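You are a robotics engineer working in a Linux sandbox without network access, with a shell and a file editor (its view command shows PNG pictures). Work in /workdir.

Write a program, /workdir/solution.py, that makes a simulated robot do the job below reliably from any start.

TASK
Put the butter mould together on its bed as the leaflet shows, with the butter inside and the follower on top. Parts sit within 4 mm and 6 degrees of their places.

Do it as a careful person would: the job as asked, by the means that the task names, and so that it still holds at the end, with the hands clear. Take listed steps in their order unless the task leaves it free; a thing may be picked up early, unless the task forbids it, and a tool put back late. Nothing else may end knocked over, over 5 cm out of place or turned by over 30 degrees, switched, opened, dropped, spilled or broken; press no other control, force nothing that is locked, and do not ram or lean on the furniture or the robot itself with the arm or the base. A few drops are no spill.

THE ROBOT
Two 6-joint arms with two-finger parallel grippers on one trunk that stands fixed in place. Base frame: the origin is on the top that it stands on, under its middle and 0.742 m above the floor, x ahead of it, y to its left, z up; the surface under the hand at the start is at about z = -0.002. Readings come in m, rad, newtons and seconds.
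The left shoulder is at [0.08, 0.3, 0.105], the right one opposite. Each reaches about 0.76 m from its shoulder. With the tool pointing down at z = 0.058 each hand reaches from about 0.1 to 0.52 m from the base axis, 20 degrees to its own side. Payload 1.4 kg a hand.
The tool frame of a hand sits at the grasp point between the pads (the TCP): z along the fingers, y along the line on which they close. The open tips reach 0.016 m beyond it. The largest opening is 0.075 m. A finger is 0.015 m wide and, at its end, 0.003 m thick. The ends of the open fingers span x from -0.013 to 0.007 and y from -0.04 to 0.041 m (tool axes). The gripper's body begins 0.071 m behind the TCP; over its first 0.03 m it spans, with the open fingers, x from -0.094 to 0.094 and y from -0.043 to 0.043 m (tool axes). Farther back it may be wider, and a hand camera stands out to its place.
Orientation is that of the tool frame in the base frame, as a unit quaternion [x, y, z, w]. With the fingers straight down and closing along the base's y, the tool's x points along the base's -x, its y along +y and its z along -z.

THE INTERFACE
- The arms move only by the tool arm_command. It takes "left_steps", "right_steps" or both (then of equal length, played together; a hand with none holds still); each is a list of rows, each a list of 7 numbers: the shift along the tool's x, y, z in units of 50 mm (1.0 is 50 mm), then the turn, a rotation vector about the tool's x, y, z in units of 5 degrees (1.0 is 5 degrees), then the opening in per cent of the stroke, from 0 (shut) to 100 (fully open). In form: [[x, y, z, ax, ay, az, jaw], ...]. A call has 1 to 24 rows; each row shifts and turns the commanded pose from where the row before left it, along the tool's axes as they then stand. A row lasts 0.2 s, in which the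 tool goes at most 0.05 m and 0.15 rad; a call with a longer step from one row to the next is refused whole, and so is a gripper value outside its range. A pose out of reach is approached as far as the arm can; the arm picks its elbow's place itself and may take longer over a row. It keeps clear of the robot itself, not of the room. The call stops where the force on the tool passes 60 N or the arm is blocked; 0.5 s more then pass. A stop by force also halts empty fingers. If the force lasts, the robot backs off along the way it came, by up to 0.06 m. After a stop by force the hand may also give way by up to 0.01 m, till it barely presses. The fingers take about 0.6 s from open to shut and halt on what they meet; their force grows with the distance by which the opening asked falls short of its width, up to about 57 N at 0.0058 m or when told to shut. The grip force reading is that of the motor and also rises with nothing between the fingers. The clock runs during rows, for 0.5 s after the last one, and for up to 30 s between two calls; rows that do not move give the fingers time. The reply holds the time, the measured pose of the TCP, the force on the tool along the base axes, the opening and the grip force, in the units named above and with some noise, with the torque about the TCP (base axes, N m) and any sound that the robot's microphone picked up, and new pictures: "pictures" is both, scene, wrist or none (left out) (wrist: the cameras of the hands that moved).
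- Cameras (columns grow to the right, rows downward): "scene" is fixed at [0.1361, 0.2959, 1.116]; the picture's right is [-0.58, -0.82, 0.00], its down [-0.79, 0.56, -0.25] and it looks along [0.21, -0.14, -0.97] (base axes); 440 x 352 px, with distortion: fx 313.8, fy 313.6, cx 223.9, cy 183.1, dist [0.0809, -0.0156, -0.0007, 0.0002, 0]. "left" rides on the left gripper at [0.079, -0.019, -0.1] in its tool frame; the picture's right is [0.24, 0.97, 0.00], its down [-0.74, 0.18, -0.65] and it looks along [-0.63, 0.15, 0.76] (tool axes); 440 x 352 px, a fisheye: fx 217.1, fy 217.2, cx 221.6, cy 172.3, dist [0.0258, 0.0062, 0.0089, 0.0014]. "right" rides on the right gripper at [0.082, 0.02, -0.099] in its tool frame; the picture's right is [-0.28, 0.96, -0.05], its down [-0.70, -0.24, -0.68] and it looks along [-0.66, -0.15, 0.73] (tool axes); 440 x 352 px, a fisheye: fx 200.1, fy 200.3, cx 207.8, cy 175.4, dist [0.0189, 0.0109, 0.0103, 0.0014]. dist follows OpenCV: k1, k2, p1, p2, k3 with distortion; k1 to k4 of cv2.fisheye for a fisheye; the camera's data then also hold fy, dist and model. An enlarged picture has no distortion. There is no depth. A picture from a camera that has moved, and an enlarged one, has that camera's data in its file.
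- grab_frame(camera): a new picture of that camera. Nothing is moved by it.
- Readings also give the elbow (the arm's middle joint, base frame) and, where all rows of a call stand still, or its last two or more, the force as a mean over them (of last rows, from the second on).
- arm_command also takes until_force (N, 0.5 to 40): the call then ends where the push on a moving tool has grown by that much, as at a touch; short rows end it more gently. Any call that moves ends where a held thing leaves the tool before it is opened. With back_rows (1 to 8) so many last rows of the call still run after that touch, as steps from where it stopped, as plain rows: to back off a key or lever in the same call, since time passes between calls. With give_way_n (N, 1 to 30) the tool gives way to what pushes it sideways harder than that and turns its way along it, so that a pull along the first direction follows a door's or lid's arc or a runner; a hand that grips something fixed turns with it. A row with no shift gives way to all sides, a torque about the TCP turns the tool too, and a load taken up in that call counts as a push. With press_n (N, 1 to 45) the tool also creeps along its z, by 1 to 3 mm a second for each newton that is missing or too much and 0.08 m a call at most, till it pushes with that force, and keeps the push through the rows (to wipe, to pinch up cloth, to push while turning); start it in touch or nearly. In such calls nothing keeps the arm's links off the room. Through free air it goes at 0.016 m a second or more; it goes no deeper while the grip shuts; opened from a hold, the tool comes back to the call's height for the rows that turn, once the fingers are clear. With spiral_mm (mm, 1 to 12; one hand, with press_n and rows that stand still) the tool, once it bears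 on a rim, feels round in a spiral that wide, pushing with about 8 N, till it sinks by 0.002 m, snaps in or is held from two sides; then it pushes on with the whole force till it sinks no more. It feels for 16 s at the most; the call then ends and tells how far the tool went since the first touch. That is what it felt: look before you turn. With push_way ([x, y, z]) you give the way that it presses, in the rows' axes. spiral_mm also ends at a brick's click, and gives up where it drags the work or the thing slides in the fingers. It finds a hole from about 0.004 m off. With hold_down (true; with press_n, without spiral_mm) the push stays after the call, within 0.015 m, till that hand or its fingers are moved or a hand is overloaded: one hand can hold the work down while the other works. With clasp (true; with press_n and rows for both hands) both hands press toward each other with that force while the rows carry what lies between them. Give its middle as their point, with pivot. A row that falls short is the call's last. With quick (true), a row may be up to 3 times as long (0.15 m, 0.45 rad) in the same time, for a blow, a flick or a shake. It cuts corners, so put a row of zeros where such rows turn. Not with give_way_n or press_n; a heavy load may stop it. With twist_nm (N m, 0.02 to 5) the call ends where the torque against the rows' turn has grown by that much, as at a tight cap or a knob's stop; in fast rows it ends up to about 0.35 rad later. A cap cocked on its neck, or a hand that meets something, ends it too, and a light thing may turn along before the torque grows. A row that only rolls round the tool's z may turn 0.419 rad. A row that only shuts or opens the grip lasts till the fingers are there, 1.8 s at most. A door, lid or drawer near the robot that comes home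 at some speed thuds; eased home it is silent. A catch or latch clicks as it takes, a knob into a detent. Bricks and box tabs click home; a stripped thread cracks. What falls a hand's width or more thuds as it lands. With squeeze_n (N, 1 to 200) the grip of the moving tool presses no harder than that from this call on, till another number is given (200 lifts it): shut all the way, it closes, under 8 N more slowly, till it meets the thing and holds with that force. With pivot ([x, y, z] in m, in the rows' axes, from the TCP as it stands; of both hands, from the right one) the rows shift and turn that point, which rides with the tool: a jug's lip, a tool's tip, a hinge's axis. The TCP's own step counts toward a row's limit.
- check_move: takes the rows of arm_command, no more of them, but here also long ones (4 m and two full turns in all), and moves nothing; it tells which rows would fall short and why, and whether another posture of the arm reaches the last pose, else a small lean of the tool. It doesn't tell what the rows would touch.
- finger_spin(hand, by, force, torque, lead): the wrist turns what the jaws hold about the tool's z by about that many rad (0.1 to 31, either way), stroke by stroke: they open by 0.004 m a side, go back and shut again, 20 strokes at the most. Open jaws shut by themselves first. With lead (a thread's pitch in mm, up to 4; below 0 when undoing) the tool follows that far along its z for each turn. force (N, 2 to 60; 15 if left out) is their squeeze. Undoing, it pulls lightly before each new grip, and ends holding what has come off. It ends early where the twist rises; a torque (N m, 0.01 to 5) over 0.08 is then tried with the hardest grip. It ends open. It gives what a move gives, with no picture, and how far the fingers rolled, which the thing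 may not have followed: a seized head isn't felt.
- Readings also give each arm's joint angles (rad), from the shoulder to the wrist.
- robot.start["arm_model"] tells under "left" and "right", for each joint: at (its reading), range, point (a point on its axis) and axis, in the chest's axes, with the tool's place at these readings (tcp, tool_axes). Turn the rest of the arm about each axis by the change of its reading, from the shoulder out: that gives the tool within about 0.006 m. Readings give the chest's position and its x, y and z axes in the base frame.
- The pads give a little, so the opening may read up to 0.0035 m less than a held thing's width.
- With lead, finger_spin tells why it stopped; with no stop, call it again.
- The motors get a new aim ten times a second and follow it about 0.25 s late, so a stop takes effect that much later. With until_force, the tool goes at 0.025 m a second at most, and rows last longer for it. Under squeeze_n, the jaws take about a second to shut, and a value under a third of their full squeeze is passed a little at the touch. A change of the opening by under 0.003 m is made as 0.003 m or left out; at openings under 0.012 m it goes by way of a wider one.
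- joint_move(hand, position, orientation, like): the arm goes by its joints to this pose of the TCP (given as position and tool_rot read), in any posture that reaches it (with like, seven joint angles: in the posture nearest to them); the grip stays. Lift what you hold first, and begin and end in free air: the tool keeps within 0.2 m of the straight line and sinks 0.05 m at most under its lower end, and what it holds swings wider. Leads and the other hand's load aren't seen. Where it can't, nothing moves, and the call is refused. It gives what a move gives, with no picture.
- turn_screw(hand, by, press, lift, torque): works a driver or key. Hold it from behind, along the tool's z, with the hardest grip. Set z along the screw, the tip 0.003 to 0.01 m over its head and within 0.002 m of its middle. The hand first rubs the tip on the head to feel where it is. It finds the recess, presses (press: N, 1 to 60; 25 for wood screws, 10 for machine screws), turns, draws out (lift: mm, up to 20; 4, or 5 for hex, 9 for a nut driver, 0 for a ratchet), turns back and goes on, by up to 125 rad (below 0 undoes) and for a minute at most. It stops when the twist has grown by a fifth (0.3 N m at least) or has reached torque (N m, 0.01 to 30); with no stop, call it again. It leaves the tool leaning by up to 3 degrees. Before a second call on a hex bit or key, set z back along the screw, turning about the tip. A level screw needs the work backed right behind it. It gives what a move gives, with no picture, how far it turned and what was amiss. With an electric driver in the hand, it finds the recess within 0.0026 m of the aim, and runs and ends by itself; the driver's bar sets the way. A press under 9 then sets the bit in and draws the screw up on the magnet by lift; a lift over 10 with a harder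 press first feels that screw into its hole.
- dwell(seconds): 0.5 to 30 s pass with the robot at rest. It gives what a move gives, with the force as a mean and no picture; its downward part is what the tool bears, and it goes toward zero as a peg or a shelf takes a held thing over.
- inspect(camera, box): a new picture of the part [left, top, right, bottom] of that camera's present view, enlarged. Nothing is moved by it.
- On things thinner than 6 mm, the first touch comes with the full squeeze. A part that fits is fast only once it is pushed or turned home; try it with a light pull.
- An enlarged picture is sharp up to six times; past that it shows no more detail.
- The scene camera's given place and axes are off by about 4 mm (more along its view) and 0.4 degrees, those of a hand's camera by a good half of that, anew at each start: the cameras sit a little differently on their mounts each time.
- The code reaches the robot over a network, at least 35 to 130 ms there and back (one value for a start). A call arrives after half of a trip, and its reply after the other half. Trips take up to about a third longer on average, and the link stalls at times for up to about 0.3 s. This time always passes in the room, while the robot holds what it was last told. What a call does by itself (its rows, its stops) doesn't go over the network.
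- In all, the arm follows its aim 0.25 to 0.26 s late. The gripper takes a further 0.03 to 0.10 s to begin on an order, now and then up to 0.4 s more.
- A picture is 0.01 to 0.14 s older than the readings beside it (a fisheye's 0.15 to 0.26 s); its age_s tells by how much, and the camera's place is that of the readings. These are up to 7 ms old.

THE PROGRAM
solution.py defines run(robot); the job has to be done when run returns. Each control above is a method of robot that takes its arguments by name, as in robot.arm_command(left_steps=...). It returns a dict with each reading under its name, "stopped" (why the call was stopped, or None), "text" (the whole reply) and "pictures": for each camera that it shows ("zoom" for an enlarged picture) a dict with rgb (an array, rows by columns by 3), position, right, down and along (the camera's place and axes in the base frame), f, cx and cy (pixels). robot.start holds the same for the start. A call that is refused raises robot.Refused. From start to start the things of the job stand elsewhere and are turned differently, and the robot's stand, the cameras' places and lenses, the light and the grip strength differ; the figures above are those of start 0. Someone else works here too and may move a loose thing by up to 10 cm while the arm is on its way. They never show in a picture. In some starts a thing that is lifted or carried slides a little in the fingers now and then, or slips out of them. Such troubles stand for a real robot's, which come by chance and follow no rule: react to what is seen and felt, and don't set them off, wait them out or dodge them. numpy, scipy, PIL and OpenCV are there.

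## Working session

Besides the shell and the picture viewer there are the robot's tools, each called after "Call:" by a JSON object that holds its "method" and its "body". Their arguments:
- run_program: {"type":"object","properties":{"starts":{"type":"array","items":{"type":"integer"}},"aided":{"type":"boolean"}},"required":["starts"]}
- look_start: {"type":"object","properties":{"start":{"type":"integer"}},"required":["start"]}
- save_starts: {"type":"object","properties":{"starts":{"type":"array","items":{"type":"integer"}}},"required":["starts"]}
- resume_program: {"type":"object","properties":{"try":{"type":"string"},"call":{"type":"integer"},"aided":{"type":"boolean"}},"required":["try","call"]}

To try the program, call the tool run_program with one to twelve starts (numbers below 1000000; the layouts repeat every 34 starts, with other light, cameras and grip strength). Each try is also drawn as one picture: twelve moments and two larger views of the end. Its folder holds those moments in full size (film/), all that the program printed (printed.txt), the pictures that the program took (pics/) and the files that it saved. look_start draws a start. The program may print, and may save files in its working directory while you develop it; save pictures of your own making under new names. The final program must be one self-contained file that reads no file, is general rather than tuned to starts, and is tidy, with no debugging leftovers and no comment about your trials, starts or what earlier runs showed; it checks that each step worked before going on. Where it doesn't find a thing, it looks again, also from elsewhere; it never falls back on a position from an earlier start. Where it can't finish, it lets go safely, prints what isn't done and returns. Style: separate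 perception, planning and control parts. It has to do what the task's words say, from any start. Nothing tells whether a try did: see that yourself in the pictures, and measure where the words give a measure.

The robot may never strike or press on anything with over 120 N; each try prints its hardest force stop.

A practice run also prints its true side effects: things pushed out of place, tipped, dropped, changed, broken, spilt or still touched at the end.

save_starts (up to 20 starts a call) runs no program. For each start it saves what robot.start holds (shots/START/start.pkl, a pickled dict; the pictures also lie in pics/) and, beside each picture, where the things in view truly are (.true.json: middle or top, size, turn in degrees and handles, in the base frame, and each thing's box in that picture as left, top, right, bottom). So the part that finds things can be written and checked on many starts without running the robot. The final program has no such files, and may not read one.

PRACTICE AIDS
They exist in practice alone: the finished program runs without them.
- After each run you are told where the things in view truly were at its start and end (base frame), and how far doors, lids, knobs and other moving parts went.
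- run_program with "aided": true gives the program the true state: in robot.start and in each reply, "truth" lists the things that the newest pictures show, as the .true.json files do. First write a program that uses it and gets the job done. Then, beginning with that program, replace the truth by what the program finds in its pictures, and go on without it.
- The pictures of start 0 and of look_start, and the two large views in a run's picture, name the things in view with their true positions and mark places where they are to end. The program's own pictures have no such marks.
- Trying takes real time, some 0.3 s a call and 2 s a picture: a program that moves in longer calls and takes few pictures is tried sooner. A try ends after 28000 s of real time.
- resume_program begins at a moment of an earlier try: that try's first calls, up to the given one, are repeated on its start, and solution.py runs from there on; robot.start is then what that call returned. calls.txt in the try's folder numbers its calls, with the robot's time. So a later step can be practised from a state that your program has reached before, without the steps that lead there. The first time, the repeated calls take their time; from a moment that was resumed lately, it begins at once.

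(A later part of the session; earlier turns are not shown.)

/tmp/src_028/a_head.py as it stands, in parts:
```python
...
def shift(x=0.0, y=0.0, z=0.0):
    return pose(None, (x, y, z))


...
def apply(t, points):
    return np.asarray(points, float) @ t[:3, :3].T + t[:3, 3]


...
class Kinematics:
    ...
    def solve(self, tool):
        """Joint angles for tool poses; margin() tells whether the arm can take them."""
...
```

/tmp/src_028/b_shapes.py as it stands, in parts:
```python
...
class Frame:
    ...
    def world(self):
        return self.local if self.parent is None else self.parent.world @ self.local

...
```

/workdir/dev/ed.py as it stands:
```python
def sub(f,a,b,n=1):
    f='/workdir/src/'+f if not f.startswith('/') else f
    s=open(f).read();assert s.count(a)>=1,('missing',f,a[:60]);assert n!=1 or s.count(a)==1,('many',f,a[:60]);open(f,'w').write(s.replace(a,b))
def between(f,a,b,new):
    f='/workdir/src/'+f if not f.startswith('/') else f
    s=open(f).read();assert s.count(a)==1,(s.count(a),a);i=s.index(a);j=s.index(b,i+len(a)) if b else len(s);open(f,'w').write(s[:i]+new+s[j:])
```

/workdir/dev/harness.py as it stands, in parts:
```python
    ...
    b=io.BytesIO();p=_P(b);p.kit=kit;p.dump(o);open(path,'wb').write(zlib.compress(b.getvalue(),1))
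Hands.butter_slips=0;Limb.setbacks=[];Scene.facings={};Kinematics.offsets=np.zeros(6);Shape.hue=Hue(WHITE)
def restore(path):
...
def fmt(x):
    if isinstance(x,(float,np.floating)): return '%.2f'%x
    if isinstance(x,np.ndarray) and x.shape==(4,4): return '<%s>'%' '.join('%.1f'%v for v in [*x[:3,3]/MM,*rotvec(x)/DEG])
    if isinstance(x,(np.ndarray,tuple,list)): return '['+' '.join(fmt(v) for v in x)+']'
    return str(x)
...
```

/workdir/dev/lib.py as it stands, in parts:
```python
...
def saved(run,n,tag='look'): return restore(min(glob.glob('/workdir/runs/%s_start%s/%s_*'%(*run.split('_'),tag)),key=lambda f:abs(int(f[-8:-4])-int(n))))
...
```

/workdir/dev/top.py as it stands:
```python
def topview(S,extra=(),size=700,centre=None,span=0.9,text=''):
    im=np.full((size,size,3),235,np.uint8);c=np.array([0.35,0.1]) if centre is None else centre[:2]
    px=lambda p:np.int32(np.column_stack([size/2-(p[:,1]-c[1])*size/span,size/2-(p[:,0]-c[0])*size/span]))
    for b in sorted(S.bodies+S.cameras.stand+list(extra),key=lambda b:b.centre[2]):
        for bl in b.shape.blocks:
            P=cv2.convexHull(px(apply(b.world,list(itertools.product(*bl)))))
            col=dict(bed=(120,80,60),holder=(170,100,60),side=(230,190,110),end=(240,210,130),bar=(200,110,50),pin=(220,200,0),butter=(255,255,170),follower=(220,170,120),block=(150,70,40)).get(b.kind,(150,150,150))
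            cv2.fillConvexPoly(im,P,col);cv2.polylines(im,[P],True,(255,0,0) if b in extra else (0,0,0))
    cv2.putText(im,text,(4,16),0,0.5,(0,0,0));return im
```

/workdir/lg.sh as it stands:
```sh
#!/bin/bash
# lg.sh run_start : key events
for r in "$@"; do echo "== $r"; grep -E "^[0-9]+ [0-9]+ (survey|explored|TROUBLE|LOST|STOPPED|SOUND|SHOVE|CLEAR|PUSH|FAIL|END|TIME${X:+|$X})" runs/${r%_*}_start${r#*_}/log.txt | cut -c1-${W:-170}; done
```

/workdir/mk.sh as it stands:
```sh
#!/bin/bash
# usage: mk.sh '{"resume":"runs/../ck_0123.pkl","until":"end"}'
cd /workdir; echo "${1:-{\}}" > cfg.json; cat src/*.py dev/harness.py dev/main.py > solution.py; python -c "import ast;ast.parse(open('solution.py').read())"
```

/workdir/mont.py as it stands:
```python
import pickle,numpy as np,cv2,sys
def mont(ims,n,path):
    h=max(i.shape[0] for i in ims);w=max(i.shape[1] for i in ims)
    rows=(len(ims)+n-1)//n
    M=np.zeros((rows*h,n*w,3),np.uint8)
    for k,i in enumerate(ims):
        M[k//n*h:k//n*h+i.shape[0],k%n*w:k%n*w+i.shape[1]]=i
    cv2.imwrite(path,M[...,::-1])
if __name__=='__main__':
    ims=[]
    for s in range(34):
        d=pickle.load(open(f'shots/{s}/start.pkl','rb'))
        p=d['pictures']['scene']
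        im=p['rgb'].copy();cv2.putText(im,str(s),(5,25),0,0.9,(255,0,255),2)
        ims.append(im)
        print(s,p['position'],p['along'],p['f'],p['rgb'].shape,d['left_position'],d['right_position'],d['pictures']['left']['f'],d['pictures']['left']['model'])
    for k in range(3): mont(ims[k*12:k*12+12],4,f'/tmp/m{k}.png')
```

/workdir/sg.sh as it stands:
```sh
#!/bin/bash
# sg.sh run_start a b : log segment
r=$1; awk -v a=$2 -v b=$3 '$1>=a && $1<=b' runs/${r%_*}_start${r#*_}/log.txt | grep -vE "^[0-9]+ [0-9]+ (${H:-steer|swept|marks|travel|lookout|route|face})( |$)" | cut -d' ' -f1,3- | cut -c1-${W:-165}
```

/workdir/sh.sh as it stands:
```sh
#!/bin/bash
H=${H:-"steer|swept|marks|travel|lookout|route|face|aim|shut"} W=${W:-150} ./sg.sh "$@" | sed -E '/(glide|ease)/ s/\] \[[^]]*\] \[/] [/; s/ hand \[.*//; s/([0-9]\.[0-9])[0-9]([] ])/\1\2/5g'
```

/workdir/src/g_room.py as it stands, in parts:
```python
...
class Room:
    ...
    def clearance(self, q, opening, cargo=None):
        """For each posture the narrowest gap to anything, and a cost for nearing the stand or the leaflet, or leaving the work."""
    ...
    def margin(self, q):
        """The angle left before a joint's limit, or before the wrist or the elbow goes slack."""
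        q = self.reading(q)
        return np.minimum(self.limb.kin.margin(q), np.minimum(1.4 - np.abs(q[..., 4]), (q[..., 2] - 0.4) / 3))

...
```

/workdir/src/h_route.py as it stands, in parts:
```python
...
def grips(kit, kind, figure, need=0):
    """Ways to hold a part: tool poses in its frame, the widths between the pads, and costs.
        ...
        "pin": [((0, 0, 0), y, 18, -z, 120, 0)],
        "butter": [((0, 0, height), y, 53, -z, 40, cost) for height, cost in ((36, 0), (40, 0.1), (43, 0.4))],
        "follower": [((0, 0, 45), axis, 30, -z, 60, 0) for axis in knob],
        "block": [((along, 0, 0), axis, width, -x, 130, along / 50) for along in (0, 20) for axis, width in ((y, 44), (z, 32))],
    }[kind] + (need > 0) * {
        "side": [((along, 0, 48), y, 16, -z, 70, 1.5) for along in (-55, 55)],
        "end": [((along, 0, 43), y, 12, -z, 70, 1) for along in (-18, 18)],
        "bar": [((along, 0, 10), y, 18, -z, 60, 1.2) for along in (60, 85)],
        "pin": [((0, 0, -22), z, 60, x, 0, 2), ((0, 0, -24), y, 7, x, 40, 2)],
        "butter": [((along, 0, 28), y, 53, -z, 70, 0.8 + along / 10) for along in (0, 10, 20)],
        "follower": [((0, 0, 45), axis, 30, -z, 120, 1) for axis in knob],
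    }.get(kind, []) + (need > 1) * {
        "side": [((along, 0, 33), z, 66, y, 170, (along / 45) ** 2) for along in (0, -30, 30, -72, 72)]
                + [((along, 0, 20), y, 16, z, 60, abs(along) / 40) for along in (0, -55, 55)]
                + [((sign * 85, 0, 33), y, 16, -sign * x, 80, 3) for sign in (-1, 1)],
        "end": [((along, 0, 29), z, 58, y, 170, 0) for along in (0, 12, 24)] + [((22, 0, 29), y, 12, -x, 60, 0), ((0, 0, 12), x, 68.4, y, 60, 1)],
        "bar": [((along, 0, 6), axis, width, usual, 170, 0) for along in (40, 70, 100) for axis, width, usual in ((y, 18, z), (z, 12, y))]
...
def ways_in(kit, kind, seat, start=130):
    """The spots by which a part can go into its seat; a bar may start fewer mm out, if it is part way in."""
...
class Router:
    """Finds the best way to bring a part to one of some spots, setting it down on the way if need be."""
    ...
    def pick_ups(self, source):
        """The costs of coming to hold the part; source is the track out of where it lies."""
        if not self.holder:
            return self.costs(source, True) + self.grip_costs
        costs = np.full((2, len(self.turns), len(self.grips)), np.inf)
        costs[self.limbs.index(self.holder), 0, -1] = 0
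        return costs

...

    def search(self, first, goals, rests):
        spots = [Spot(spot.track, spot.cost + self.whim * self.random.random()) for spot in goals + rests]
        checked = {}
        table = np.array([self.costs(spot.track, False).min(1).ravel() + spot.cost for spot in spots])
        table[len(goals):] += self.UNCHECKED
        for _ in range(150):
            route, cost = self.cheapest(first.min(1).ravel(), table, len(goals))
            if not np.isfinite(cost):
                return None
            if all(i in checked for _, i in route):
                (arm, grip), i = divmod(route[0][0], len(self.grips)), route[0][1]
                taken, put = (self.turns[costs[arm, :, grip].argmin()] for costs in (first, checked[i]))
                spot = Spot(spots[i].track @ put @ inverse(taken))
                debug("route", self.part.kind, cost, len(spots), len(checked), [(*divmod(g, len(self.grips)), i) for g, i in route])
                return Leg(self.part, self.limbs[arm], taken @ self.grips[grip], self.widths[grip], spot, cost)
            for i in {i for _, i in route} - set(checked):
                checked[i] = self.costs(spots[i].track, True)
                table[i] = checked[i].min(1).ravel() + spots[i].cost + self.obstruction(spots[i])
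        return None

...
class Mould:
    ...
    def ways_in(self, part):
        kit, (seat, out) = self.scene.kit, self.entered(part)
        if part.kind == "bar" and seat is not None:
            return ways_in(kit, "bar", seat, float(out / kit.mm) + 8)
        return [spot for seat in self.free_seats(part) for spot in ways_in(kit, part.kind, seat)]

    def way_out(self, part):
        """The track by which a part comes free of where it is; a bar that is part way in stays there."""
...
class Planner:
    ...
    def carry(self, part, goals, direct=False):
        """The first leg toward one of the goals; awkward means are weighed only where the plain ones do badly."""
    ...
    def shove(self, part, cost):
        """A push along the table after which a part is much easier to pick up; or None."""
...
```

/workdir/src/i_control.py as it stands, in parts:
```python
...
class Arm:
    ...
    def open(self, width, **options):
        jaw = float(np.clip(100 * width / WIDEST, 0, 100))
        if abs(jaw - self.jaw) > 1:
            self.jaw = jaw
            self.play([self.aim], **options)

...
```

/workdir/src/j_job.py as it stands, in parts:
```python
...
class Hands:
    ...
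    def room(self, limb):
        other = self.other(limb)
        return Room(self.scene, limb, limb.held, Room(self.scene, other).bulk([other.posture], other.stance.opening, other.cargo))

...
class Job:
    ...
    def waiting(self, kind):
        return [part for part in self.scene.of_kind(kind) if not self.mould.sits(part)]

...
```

```bash
cd /workdir && sed -i 's/^Hands.butter_slips=0;/Hands.butter_slips=0;Hands.butter_lack=0.0;/' dev/harness.py; ls -d runs/*353; cat dev/stuck.py dev/lib.py; X="LEG" ./lg.sh $(ls -d runs/*353 | tail -1 | sed 's|runs/||;s|start||') | tail -50
```

```text
runs/027_start353
runs/030_start353
# stuck.py RUN n kind : why no route from a checkpoint
exec(open('/workdir/dev/lib.py').read());exec(open('/workdir/dev/top.py').read())
job=saved(sys.argv[1],sys.argv[2],'ck');S=job.scene;k=sys.argv[3]
for p in job.waiting(k):
    src=job.mould.way_out(p);goals=job.mould.ways_in(p);print(fmt(p.world),len(goals),job.mould.entered(p)[1],'over',job.planner.overturned(p))
    for need in (0,1):
        R=Router(S,p,grips(S.kit,k,S.cameras.limbs['left'].figure,need));f=lambda c:'%d/%s'%(np.isfinite(c).sum(),fmt(c.min((1,2))))
        G=np.array([R.costs(g.track,True).min((1,2))+R.obstruction(g)+g.cost for g in goals]);G0=np.array([R.costs(g.track,False).min((1,2))+g.cost for g in goals])
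        print(need,'src',f(R.costs(src,False)),f(R.costs(src,True)),'goals',fmt(G0),fmt(G))
    rs=rest_spots(S,p,S.kit.rests(k)[0],np.random.default_rng(0));print('rests',len(rs))
im=topview(S);px=lambda p:(int(350-(p[1]-0.1)*700/.9),int(350-(p[0]-.35)*700/.9))
for c in S.cells[S.bare>.6]: cv2.circle(im,px(c),1,(0,200,0),-1)
for r in rs: cv2.circle(im,px(r.track[-1,:3,3]),2,(0,0,255),-1)
cv2.imwrite('/tmp/a.png',im[...,::-1])
import sys,glob,pickle,json,time,os
sys.path.insert(0,'/workdir')
for f in sorted(glob.glob('/workdir/src/*.py'))+['/workdir/dev/harness.py']: exec(compile(open(f).read(),f,'exec'))
from mont import mont
VERB+=os.environ.get('V','').split()
def draw(pic,bodies,others=(),k=2,gain=1.3,text=None):
    o=Outline(pic,bodies,others,2.0)
    im=cv2.resize(np.clip(pic.rgb*gain,0,255).astype(np.uint8),None,fx=k,fy=k,interpolation=cv2.INTER_CUBIC)
    cols=[(0,255,0),(0,255,255),(255,0,255),(255,255,255),(80,140,255),(255,0,0)]
    for p,i in zip(o.pixels,o.owner):
        x,y=np.rint((p+0.5)*k-0.5).astype(int); im[y,x]=cols[i%6]
        if k>1: im[y,x+1]=cols[i%6]
    if text: cv2.putText(im,text,(4,16),0,0.5,(255,255,0),1)
    return im
def saved(run,n,tag='look'): return restore(min(glob.glob('/workdir/runs/%s_start%s/%s_*'%(*run.split('_'),tag)),key=lambda f:abs(int(f[-8:-4])-int(n))))
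def crop(p,b,others,k=3,size=420,text=None):
    im=np.pad(draw(p,[b],others,k),((size,size),(size,size),(0,0)));u=np.clip(np.int32(p.project(b.centre)*k),0,p.size*k)+size//2;im=im[u[1]:u[1]+size,u[0]:u[0]+size].copy()
    if text: cv2.putText(im,text,(4,16),0,0.5,(255,255,0),1)
    return im
== 030_353
43 199 survey [pin] 1.04
75 255 explored []
75 255 LEG side right 1.07 <6.8 0.0 50.0 163.1 0.0 -76.1> <530.3 83.3 1.2 0.2 -0.3 -131.5> <338.5 242.2 10.8 -0.0 -0.0 -125.7>
140 361 LEG side right 4.27 <6.8 0.0 50.0 163.1 0.0 -76.1> <569.1 48.6 1.4 0.1 -0.1 -131.4> <140.0 -70.0 -3.7 -0.0 -0.0 -150.0>
190 445 LEG side left 0.31 <1.0 0.0 53.7 180.0 0.0 0.0> <139.9 -70.1 -4.3 0.4 -0.3 -150.1> <400.8 197.4 10.8 0.0 0.0 54.3>
248 545 LEG end left 0.31 <3.7 -0.0 49.7 -177.3 0.0 31.3> <519.5 169.1 1.7 0.1 -0.1 -131.6> <404.9 268.1 20.2 0.0 0.0 144.3>
321 655 LEG end left 0.31 <3.7 -0.0 49.7 -177.3 0.0 31.3> <443.8 82.8 1.3 0.2 -0.6 -131.7> <334.6 170.4 20.2 0.0 0.0 144.3>
389 763 LEG bar left 2.51 <-10.1 0.0 21.0 0.0 150.0 0.0> <309.2 22.2 -3.9 0.4 -0.3 -29.9> <371.2 323.5 42.8 0.0 0.0 -35.7>
455 869 LEG bar left 4.81 <0.0 2.4 31.6 122.0 122.0 -10.7> <198.3 -113.0 -4.1 0.2 -0.2 -36.4> <258.4 195.0 42.8 0.0 0.0 -35.7>
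478 904 TROUBLE no free way for the left arm
525 992 PUSH bar 17.44 left 0.50
548 1063 LEG pin right 3.57 <7.6 0.0 6.6 -0.0 -125.0 -0.0> <204.9 188.9 6.5 78.8 -52.6 89.9> <367.8 116.3 91.4 0.1 1.6 -65.7>
608 1270 LEG pin right 16.08 <4.8 8.4 -27.6 81.3 47.0 -96.9> <113.4 223.9 7.0 -68.6 -70.3 -93.4> <306.0 -84.0 6.6 68.1 88.7 126.4>
625 1310 TROUBLE the right hand is held up
635 1359 TROUBLE the hands cannot get at what comes next
643 1419 TROUBLE the hands cannot get at what comes next
652 1530 LEG pin right 17.37 <4.7 8.1 -3.6 76.5 44.2 -99.7> <113.8 225.2 6.0 -69.3 -67.2 -97.1> <276.0 -84.0 6.6 68.1 88.7 126.4>
670 1566 TROUBLE the right hand is held up
681 1620 LEG pin right 17.24 <4.3 7.5 -5.1 66.8 38.6 -104.8> <114.1 224.7 5.5 -69.1 -67.4 -96.8> <186.0 -24.0 6.6 68.1 88.7 126.4>
700 1657 TROUBLE the right hand is held up
711 1730 LEG pin right 18.77 <4.7 8.1 -3.6 76.5 44.2 -99.7> <113.7 224.8 6.1 -68.3 -68.0 -95.9> <189.6 -28.7 6.6 74.9 74.9 116.7>
728 1766 TROUBLE a pose was out of reach
739 1806 TROUBLE the hands cannot get at what comes next
748 1859 TROUBLE the hands cannot get at what comes next
757 1912 TROUBLE the hands cannot get at what comes next
766 1965 TROUBLE the hands cannot get at what comes next
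775 1996 SHOVE pin inf 15.45 right <112.0 225.5 5.4 -66.2 -69.0 -93.9> <103.8 183.8 5.4 -100.3 -45.1 -124.6>
798 2025 TROUBLE the pin is not where it was
809 2034 LOST pin <106.3 184.6 5.8 -100.2 -45.2 -124.7>
809 2034 FAIL Traceback (most recent call last):
816 2045 END <370.0 219.6 19.1 -0.0 -0.0 -125.7> 1.04 sid 0.4/0.1 sid 0.6/0.2 end 0.3/0.0 end 0.0/0.0 bar 0.9/2.2 bar 0.9/0.9 pin 0.3/0.0
816 2045 TIME real 2045 wait 1180 sim 1131
```

```bash
cd /workdir && ls runs/030_start353 | tr '\n' ' ' | cut -c1-1500; cat dev/look.py; OMP_NUM_THREADS=1 python dev/look.py 030_353 620 2>&1 | tail -5
```

```text
calls.txt ck_0043.pkl ck_0075.pkl ck_0140.pkl ck_0190.pkl ck_0248.pkl ck_0321.pkl ck_0389.pkl ck_0455.pkl ck_0486.pkl ck_0525.pkl ck_0548.pkl ck_0608.pkl ck_0635.pkl ck_0643.pkl ck_0652.pkl ck_0681.pkl ck_0711.pkl ck_0739.pkl ck_0748.pkl ck_0757.pkl ck_0766.pkl ck_0775.pkl film film.png log.txt look_0082.pkl look_0088.pkl look_0097.pkl look_0102.pkl look_0110.pkl look_0134.pkl look_0140.pkl look_0146.pkl look_0151.pkl look_0162.pkl look_0169.pkl look_0176.pkl look_0184.pkl look_0190.pkl look_0197.pkl look_0202.pkl look_0209.pkl look_0215.pkl look_0220.pkl look_0242.pkl look_0248.pkl look_0257.pkl look_0262.pkl look_0274.pkl look_0279.pkl look_0286.pkl look_0315.pkl look_0321.pkl look_0329.pkl look_0334.pkl look_0342.pkl look_0347.pkl look_0353.pkl look_0383.pkl look_0389.pkl look_0397.pkl look_0402.pkl look_0410.pkl look_0415.pkl look_0422.pkl look_0449.pkl look_0455.pkl look_0462.pkl look_0466.pkl look_0478.pkl look_0484.pkl look_0493.pkl look_0499.pkl look_0520.pkl look_0525.pkl look_0535.pkl look_0548.pkl look_0556.pkl look_0562.pkl look_0575.pkl look_0581.pkl look_0589.pkl look_0602.pkl look_0608.pkl look_0615.pkl look_0619.pkl look_0635.pkl look_0643.pkl look_0652.pkl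 look_0658.pkl look_0663.pkl look_0681.pkl look_0685.pkl look_0690.pkl look_0711.pkl look_0717.pkl look_0722.pkl look_0739.pkl look_0748.pkl look_0757.pkl look_0766.pkl look_0775.pkl look_0782.pkl look_0798.pkl look_0807.pkl look_0809.pkl printed.txt solution.py survey_0043.pkl survey_0075.pkl truth.json 
# usage: look.py run_dir n1 n2 ...   (re-measures saved looks, draws overlays)
exec(open('/workdir/dev/lib.py').read())
VERB+=os.environ.get('V','').split();ims=[]
for n in sys.argv[1:]:
    if '_' in n: RUN=n;continue
    S,b,limb,doubt,P=restore(min(glob.glob('runs/%s_start%s/look_*'%tuple(RUN.split('_'))),key=lambda f:abs(int(f[-8:-4])-int(n))))
    t=time.time();ok=S.measure(b,limb,doubt,P) if not os.environ.get('RAW') else 0;print(n,ok,'%.1fs'%(time.time()-t),fmt(inverse(S.bed.local)@b.world))
    row=[draw(p,[b]+[m for m in S.marks() if m is not b],S.bodies,1,text=n) for p in P]
    ims+=row+[row[0]*0]*(4-len(row))
mont(ims,4,'/tmp/a.png')
620 True 0.3s <145.4 -211.3 -12.7 24.0 -78.2 3.5>
```

View /tmp/a.png

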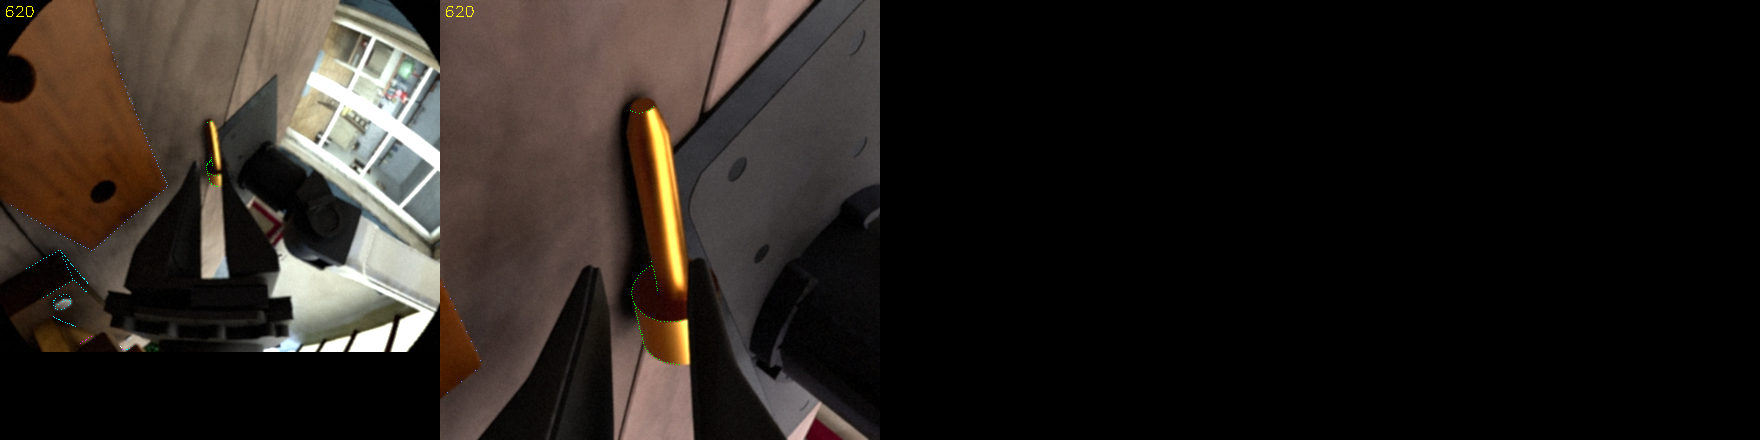

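```bash
cd /workdir && ./sh.sh 030_353 775 810 | cut -c1-200 | grep -v marks | head -60; cat dev/tr.py
```

```text
775 look pin  3 0.59 256 0.00 0.00 all 0.59 body [-1.3 -0.2 -0.3 0.1 0.2 0.0]
775 SHOVE pin inf 15.45 right <112.0 225.5 5.4 -66.2 -69.0 -93.9> <103.8 183.8 5.4 -100.3 -45.1 -124.6>
782 look pin  2 0.52 247 0.72 1.00 all 0.52 body [-0.8 -0.6 1.5 0.1 -0.0 0.0]
783 glide [0.37 0.64 0.48 0.11 -0.0 -0.0] [0.1 -0.3 0.5]
784 ease 1 3 [-0.65 0.67 2.03 0.33 -0.0 -0.2] [0.7 0.8 0.3]
785 ease 2 3 [-0.07 -0.51 -0.22 -0.24 0.1 -0.2] [0.4 0.7 -0.5]
786 ease 3 3 [-0.38 -0.28 -0.26 0.01 0.2 0.0] [-0.3 -1.2 0.1]
787 ease 1 2 [1.17 0.76 0.61 0.02 -0.1 -0.1] [1.1 0.9 -0.4]
788 ease 2 2 [0.22 0.01 -0.21 -0.04 -0.1 0.2] [0.3 0.7 -0.2]
789 ease 1 2 [0.37 -0.05 -0.22 0.03 0.0 0.1] [0.3 1.4 0.3]
790 ease 2 2 [0.22 0.38 0.27 -0.01 -0.0 0.0] [-0.5 -0.3 -0.3]
791 ease 1 2 [0.12 0.46 -0.52 0.01 -0.0 -0.3] [0.6 0.6 0.2]
792 ease 2 2 [-0.19 0.34 -0.21 0.00 0.0 0.0] [0.0 1.9 0.1]
794 glide [-0.04 1.02 0.50 0.19 -0.1 -0.3] [-0.4 -1.0 -0.2]
795 glide [-1.07 -0.11 0.83 0.09 0.0 0.0] [-1.7 0.2 -0.4]
798 look pin  3 0.04 312 0.01 1.00 all 0.37 body [0.6 -2.2 -1.5 0.7 0.4 0.0]
798 TROUBLE the pin is not where it was
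807 look pin  2 0.03 241 0.00 0.00 all 0.03 body [0.4 -1.4 0.9 -0.7 -0.2 0.0]
809 look pin  2 0.03 296 0.02 1.00 all 0.36 body [-2.0 -1.0 -1.1 -1.4 -1.0 -0.0]
809 LOST pin <106.3 184.6 5.8 -100.2 -45.2 -124.7>
809 FAIL Traceback (most recent call last):
# tr.py 018_343 side 120 140 : truth track (changes only)
import json,sys
r,k,a,b=sys.argv[1:5];T=json.load(open('/workdir/runs/%s_start%s/truth.json'%tuple(r.split('_'))));last=None
for n,t in T:
    if int(a)<=n<=int(b) and t:
        o=[(*[round(v*1000) for v in x['centre']],round(x['yaw']),x['tilt']) for x in t if k in x['name']]
        if o!=last: print(n,o)
        last=o
```

```bash
cd /workdir && cat > /tmp/e2.py <<'EOF'
exec(open('/workdir/dev/ed.py').read())
sub('h_route.py','''((0, 0, -24), y, 7, x, 40, 2)],''','''((0, 0, -24), y, 7, x, 40, 2), ((0, 0, -41), y, 7, x, 50, 2.5)],''')
EOF
python /tmp/e2.py; cat > /tmp/t1.py <<'EOF'
exec(open('/workdir/dev/lib.py').read())
job=saved(sys.argv[1],sys.argv[2],'ck');S=job.scene;k=sys.argv[3]
print([fmt(b.world) for b in S.cameras.stand],S.level)
for p in job.waiting(k):
    src=job.mould.way_out(p);print(fmt(p.world),fmt(apply(p.world,(0,0,-.052))*1000))
    R=Router(S,p,grips(S.kit,k,S.cameras.limbs['left'].figure,1));c=R.pick_ups(src)
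    for i in np.argsort(c.ravel())[:8]:
        a,t,g=np.unravel_index(i,c.shape)
        if not np.isfinite(c[a,t,g]): break
        tool=p.world@R.turns[t]@R.grips[g];room=R.rooms[a];q=room.limb.kin.solve(np.array([tool,tool@shift(z=-.05)]))
        print(room.limb.hand,'%.1f'%c[a,t,g],fmt(R.grips[g]),fmt(tool),'w%.0f'%(R.widths[g]*1000),[fmt(v*s) for v,s in zip(room.clearance(q,R.widths[g]+.008),(1000,1))],fmt(room.margin(q)))
    t=time.time();leg=job.planner.carry(p,job.mould.ways_in(p));print(leg and (leg.cost,fmt(leg.grip),fmt(leg.spot.track[-1])),time.time()-t)
    t=time.time();sh=job.planner.shove(p,leg.cost if leg else np.inf);print('shove',sh and (sh.cost,fmt(sh.spot.track[-1])),time.time()-t)
EOF
OMP_NUM_THREADS=1 python /tmp/t1.py 030_353 608 pin; ls runs/050_start366 | grep ck_
```

```text
['<60.0 300.0 0.0 0.0 0.0 0.0>', '<60.0 -300.0 0.0 0.0 0.0 0.0>', '<0.0 0.0 0.0 0.0 0.0 0.0>', '<0.0 0.0 80.0 0.0 -16.0 0.0>'] -0.0037024130144736288
<113.4 223.9 7.0 -68.6 -70.3 -93.4> [101.23 173.61 1.75]
right 8.1 <-8.6 0.0 -47.7 0.0 65.0 0.0> <104.2 176.4 10.5 -95.7 127.6 44.0> w7 ['[-0.60 8.56]', '[1.33 0.81]'] [0.42 0.44]
right 8.7 <-9.9 0.0 -44.4 0.0 85.0 0.0> <107.6 178.9 11.0 101.6 -128.7 -44.2> w7 ['[-0.81 18.80]', '[1.48 0.00]'] [0.21 0.18]
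right 8.9 <-9.7 0.0 -45.3 0.0 80.0 0.0> <107.3 178.2 10.8 101.5 -131.8 -49.6> w7 ['[-1.21 16.81]', '[1.50 0.00]'] [0.28 0.27]
right 9.2 <-10.0 0.0 -43.6 0.0 90.0 0.0> <107.9 179.8 11.2 101.4 -125.5 -39.0> w7 ['[-0.38 21.57]', '[1.45 0.00]'] [0.13 0.04]
right 9.8 <-9.1 0.0 -46.9 0.0 70.0 0.0> <104.5 177.1 11.0 -99.4 130.9 40.5> w7 ['[-2.17 22.39]', '[1.32 0.01]'] [0.38 0.38]
right 10.3 <-9.9 0.0 -44.4 0.0 85.0 0.0> <109.6 178.6 9.5 93.0 -117.6 -57.7> w7 ['[-2.05 7.97]', '[1.72 0.00]'] [0.20 0.16]
right 10.6 <-9.4 0.0 -46.1 0.0 75.0 0.0> <104.8 177.8 11.4 -103.1 134.1 36.9> w7 ['[-2.66 25.03]', '[1.45 0.00]'] [0.33 0.33]
right 10.7 <-9.7 0.0 -27.6 0.0 80.0 0.0> <113.4 194.9 11.0 92.0 -120.7 -62.8> w7 ['[-1.78 11.39]', '[1.96 0.00]'] [0.22 0.20]
None 27.740508556365967
shove None 4.236824035644531
ck_0499.pkl
ck_0565.pkl
ck_0590.pkl
ck_0636.pkl
ck_0683.pkl
ck_0717.pkl
```

```bash
cd /workdir && cat > /tmp/e3.py <<'EOF'
exec(open('/workdir/dev/ed.py').read())
sub('h_route.py','''    def search(self, first, goals, rests):
''','''    def search(self, first, goals, rests):
        """Checks the spots of the cheapest route for room, again and again; unchecked spots grow dearer meanwhile."""
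''')
sub('h_route.py','''        for _ in range(150):
            route, cost''','''        for count in range(150):
            table[[i not in checked for i in range(len(spots))]] += count / 700
            route, cost''')
EOF
python /tmp/e3.py; V=route OMP_NUM_THREADS=1 python /tmp/t1.py 030_353 608 pin | tail -5; X="LEG|BRING|placed|released" ./lg.sh 050_366;  V=route OMP_NUM_THREADS=1 python /tmp/t1.py 050_366 683 pin
```

```text
right 10.6 <-9.4 0.0 -46.1 0.0 75.0 0.0> <104.8 177.8 11.4 -103.1 134.1 36.9> w7 ['[-2.66 25.03]', '[1.45 0.00]'] [0.33 0.33]
right 10.7 <-9.7 0.0 -27.6 0.0 80.0 0.0> <113.4 194.9 11.0 92.0 -120.7 -62.8> w7 ['[-1.78 11.39]', '[1.96 0.00]'] [0.22 0.20]
route pin 15.10 580 39 [[1 77 364] [0 15 3]]
(np.float64(15.104963451275813), '<7.0 7.0 -44.4 95.8 39.7 -104.5>', '<216.0 -54.0 6.6 -83.9 -83.9 -135.3>') 8.660481452941895
shove None 4.280242681503296
== 050_366
499 4 LEG bar left 6.34 <0.0 9.6 31.2 119.3 -119.3 15.7> <312.1 6.4 -3.4 -0.1 -0.6 134.6> <189.4 245.7 44.6 0.0 0.0 -37.5>
522 42 BRING False 4.72 <-0.1 10.5 31.3 119.0 -119.3 15.6> <201.1 236.7 44.6 0.0 0.0 -37.5>
559 122 placed bar True [0.47 0.69 -0.04] 0.42
565 130 released bar [[[-16.51 0.85 0.80] 0.66]]
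565 131 PUSH bar 16.50 left 1.03
590 188 LEG pin left 4.79 <10.0 0.0 1.0 -0.0 -90.0 -0.0> <22.0 124.8 5.7 -4.0 -87.6 -4.1> <189.9 1.5 7.8 -102.3 -27.4 -116.7>
605 228 BRING False 4.42 <9.1 0.1 0.7 1.1 -89.8 0.3> <159.9 -58.5 7.8 -102.3 -27.4 -116.7>
630 262 placed pin True [1.80 -0.57 0.66] 0.16
636 268 released pin []
636 280 LEG pin left 1.90 <7.8 -0.0 6.4 -166.3 0.0 68.9> <159.7 -57.9 9.1 -102.0 -27.6 -116.6> <415.4 290.6 94.0 1.9 -0.6 142.5>
657 317 BRING False 1.60 <7.6 0.1 6.0 166.1 -0.2 -68.6> <415.4 290.6 94.0 1.9 -0.6 142.5>
678 348 placed pin True [0.22 0.15 0.41] 0.06
683 354 released pin [[[0.13 0.60 0.86] 0.43]]
683 378 LEG pin left 10.31 <5.0 8.7 -0.8 41.6 -72.1 49.6> <132.4 330.0 7.9 15.2 -82.4 -7.4> <189.9 -58.5 7.8 74.9 74.9 116.7>
704 415 TROUBLE the left hand is held up
717 450 LEG pin left 11.75 <5.0 8.7 0.1 44.2 -76.5 48.2> <132.4 329.7 8.6 15.3 -80.8 -7.0> <210.1 -21.5 7.8 58.9 -58.9 -24.6>
748 498 BRING False 4.80 <9.8 17.0 0.5 43.3 -74.5 48.5> <189.9 -28.5 7.8 74.9 74.9 116.7>
768 537 STOPPED stopped in row 2 (left hand): the held thing left the tool; the commanded pose is now the measured one
768 537 TROUBLE stopped in row 2 (left hand): the held thing left the tool; the commanded pose is now the measured one
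770 538 LOST pin <192.1 -27.1 15.5 73.8 74.4 116.8>
770 538 FAIL Traceback (most recent call last):
779 551 END <315.4 258.2 20.5 -0.0 -0.0 -127.5> 1.06 sid 1.2/0.2 sid 0.7/0.6 end 0.1/0.0 end 0.1/0.0 bar 0.9/1.4 bar 0.6/0.7 pin 0.9/0.0
779 551 TIME real 551 wait 408 sim 916
['<60.0 300.0 0.0 0.0 0.0 0.0>', '<60.0 -300.0 0.0 0.0 0.0 0.0>', '<0.0 0.0 0.0 0.0 0.0 0.0>', '<0.0 0.0 80.0 0.0 -16.0 0.0>'] -0.002748062642672629
<132.4 330.0 7.9 15.2 -82.4 -7.4> [183.77 335.38 2.14]
left 5.6 <9.9 0.0 -1.6 0.0 -75.0 0.0> <134.0 337.2 14.7 3.0 -149.4 64.2> w19 ['[-1.05 15.06]', '[0.00 0.00]'] [0.26 0.07]
left 5.7 <10.0 0.0 -0.8 0.0 -80.0 0.0> <133.1 337.2 14.8 5.9 -153.8 65.4> w19 ['[-1.06 30.20]', '[0.09 0.00]'] [0.28 0.08]
left 6.0 <10.0 0.0 0.1 0.0 -85.0 0.0> <132.3 337.1 14.9 9.0 -158.1 66.7> w19 ['[-1.04 23.77]', '[0.37 0.11]'] [0.30 0.10]
left 6.7 <10.0 0.0 1.0 -0.0 -90.0 -0.0> <131.4 337.0 15.0 12.2 -162.4 67.8> w19 ['[-0.99 10.16]', '[0.92 0.54]'] [0.31 0.11]
left 9.1 <9.7 0.0 -2.5 0.0 -70.0 0.0> <135.2 335.2 16.0 2.9 -150.2 42.8> w19 ['[-3.10 24.09]', '[0.98 0.00]'] [0.33 0.12]
route pin 10.97 580 18 [[0 45 37] [1 38 3]]
route pin 10.97 580 18 [[0 45 43] [1 38 3]]
(np.float64(10.969226481819666), '<5.0 8.6 -1.6 39.0 -67.6 50.9>', '<207.8 14.0 7.8 51.3 -66.9 -36.8>') 8.58157753944397
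shove None 10.082185745239258
```

```bash
cd /workdir && ./sh.sh 050_366 683 770 | cut -c1-170 | grep -v -E "marks|swept" | head -70; OMP_NUM_THREADS=1 python dev/look.py 050_366 697 731 748 2>&1 | tail -3
```

```text
683 look pin  3 0.62 146 0.66 0.01 all 0.54 body [-0.7 0.2 0.8 -0.1 -0.3 -0.0]
683 released pin [[[0.13 0.60 0.86] 0.43]]
683 LEG pin left 10.31 <5.0 8.7 -0.8 41.6 -72.1 49.6> <132.4 330.0 7.9 15.2 -82.4 -7.4> <189.9 -58.5 7.8 74.9 74.9 116.7>
691 look pin  4 0.57 540 0.75 1.00 all 0.53 body [0.2 0.0 -0.2 0.1 1.5 0.0]
693 glide [0.76 1.56 -0.86 0.43 -0.1 -0.1] [-0.1 0.6 0.2]
697 look pin  4 0.61 534 0.78 1.00 all 0.55 body [0.1 0.0 -0.2 -0.0 -0.2 0.1]
699 glide [0.09 -0.61 -0.23 -0.20 0.1 -0.1] [-0.2 -0.4 -1.1]
704 glide [-0.14 -5.89 -5.93 -0.35 0.0 -0.4] [6.8 13.1 15.9]
704 TROUBLE the left hand is held up
707 glide [1.19 2.00 0.11 0.34 0.0 0.0] [0.3 -0.9 0.0]
717 look pin  4 0.57 617 0.73 1.00 all 0.58 body [0.3 -0.2 0.5 0.1 0.2 -0.0]
717 LEG pin left 11.75 <5.0 8.7 0.1 44.2 -76.5 48.2> <132.4 329.7 8.6 15.3 -80.8 -7.0> <210.1 -21.5 7.8 58.9 -58.9 -24.6>
724 look pin  4 0.57 535 0.75 1.00 all 0.56 body [-0.7 0.0 -0.1 0.1 -0.0 0.1]
726 glide [0.39 0.82 -0.49 0.40 -0.2 0.0] [0.4 -0.3 0.6]
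730 look pin  4 0.60 566 0.81 1.00 all 0.56 body [0.2 -0.0 -0.1 -0.1 0.0 0.0]
735 glide [0.18 0.08 -0.10 -0.21 -0.1 -0.1] [-0.1 0.6 0.1]
740 glide [1.46 -3.64 -6.27 0.02 -1.2 0.1] [0.7 12.6 14.5]
744 glide [0.89 1.58 -0.24 -0.01 0.2 0.1] [1.0 0.3 -1.0]
748 look pin held 4 0.72 390 0.39 0.91 all 0.60 body [0.4 -2.5 1.1 1.3 -0.0 0.4]
748 BRING False 4.80 <9.8 17.0 0.5 43.3 -74.5 48.5> <189.9 -28.5 7.8 74.9 74.9 116.7>
757 look pin held 4 0.69 341 0.59 0.91 all 0.69 body [-0.7 -0.9 0.0 -0.7 -0.3 -0.0]
758 glide [0.05 0.46 -1.19 0.24 -0.0 -0.2] [0.1 -1.9 -1.3]
760 glide [0.16 -0.89 0.65 -0.17 -0.0 0.2] [0.4 0.4 -1.5]
764 look pin held 4 0.65 357 0.45 0.91 all 0.65 body [-0.0 -0.0 -0.0 -0.0 0.0 0.0]
765 glide [0.02 0.68 -0.09 0.07 -0.0 0.0] [-0.4 0.0 -0.9]
766 ease 1 2 [0.36 -1.29 0.41 -0.04 -0.0 0.0] [-0.5 -0.5 -0.4]
767 ease 2 2 [0.21 -0.66 -0.60 -0.04 -0.0 0.0] [-0.6 -1.4 1.0]
768 STOPPED stopped in row 2 (left hand): the held thing left the tool; the commanded pose is now the measured one
768 TROUBLE stopped in row 2 (left hand): the held thing left the tool; the commanded pose is now the measured one
770 LOST pin <192.1 -27.1 15.5 73.8 74.4 116.8>
770 FAIL Traceback (most recent call last):
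697 True 0.9s <54.1 -188.6 -12.3 92.7 -26.0 94.7>
731 True 0.8s <54.4 -188.6 -12.4 92.6 -25.9 95.1>
748 True 0.6s <58.9 -187.6 22.7 93.6 -25.2 95.7>
```

View /tmp/a.png

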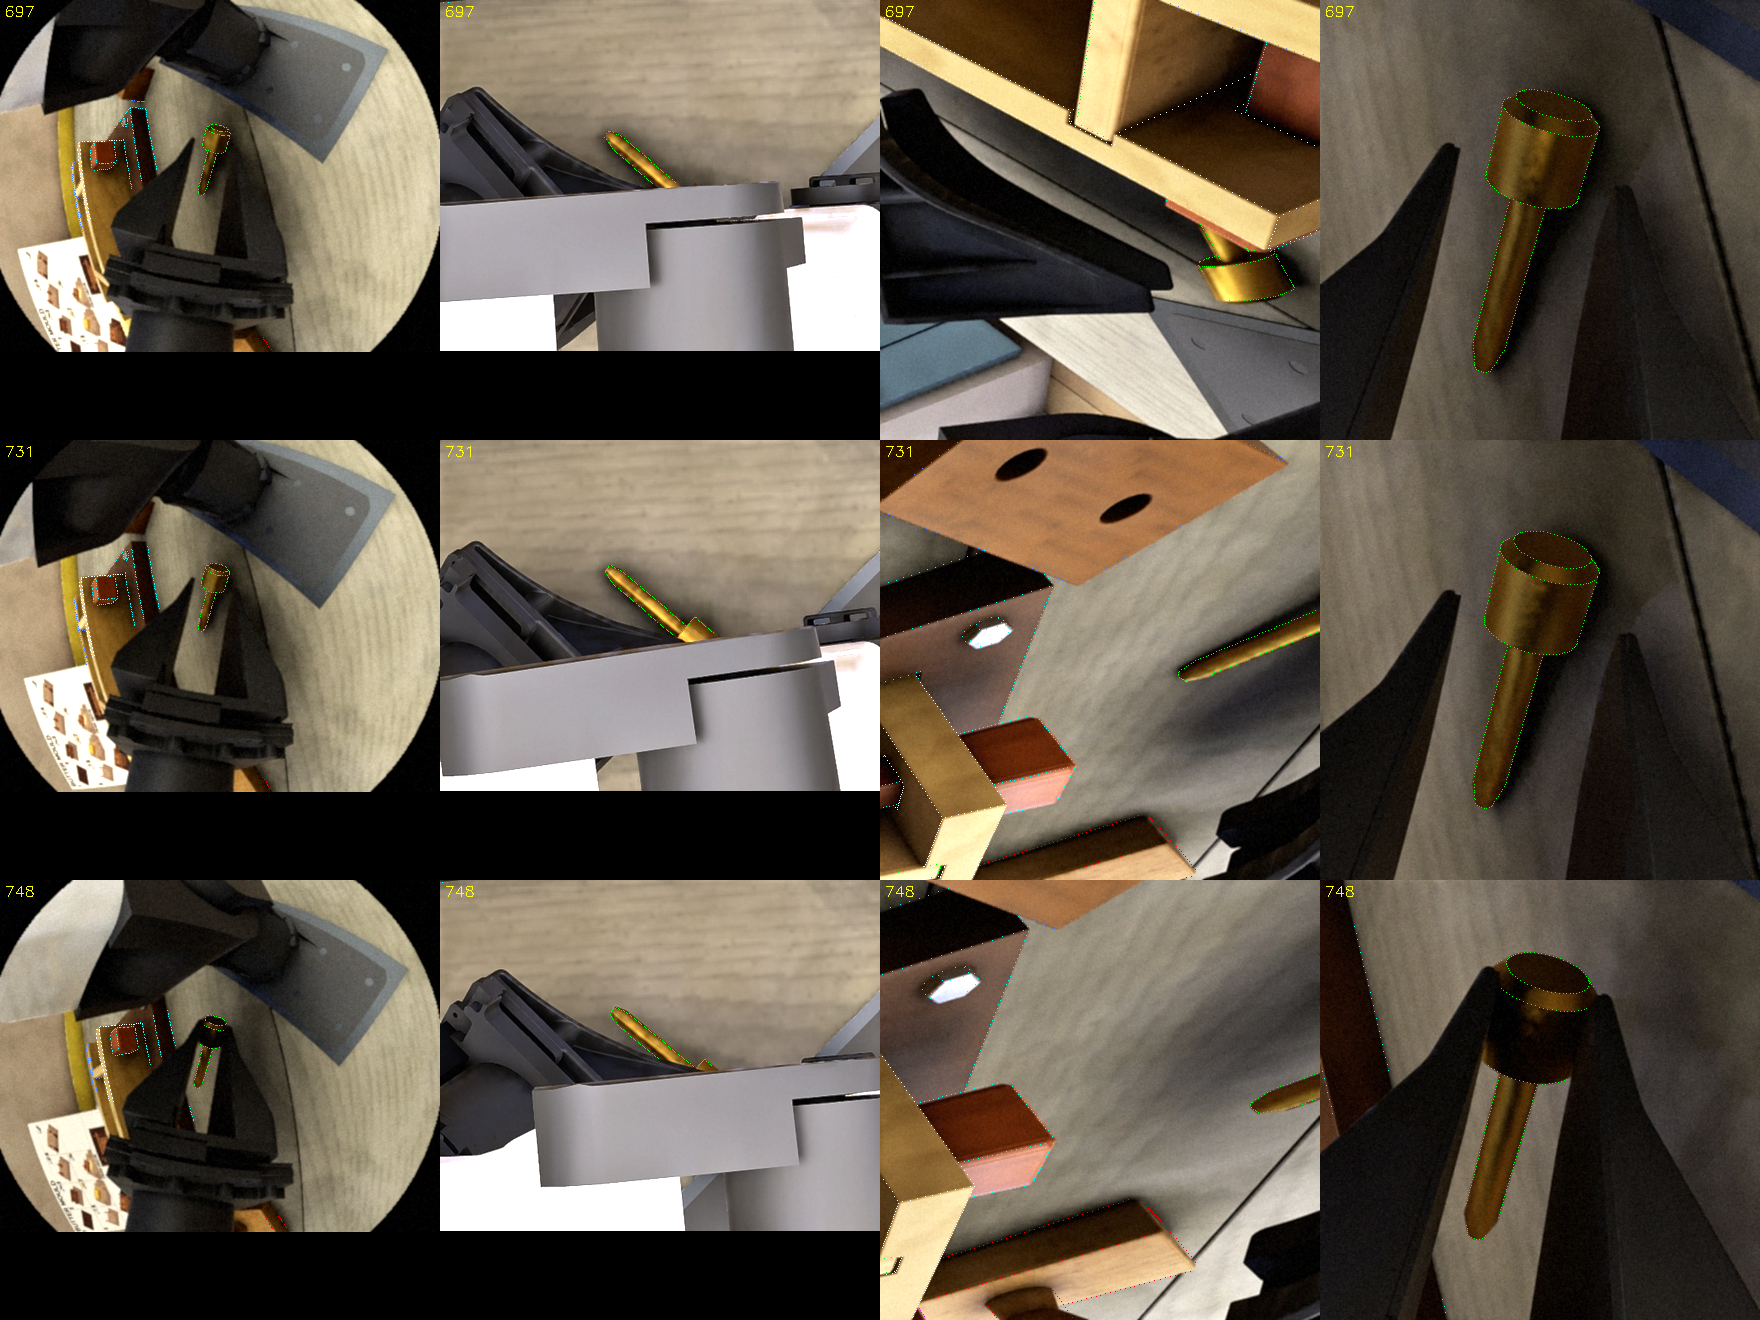

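```bash
cd /workdir && ./mk.sh '{"cap":2200}' && rm -rf runs/*/pics && df -h /workdir | tail -1 && du -sh runs
```

```text
/dev/vda        252G   32G   50G  40% /
30G	runs
```

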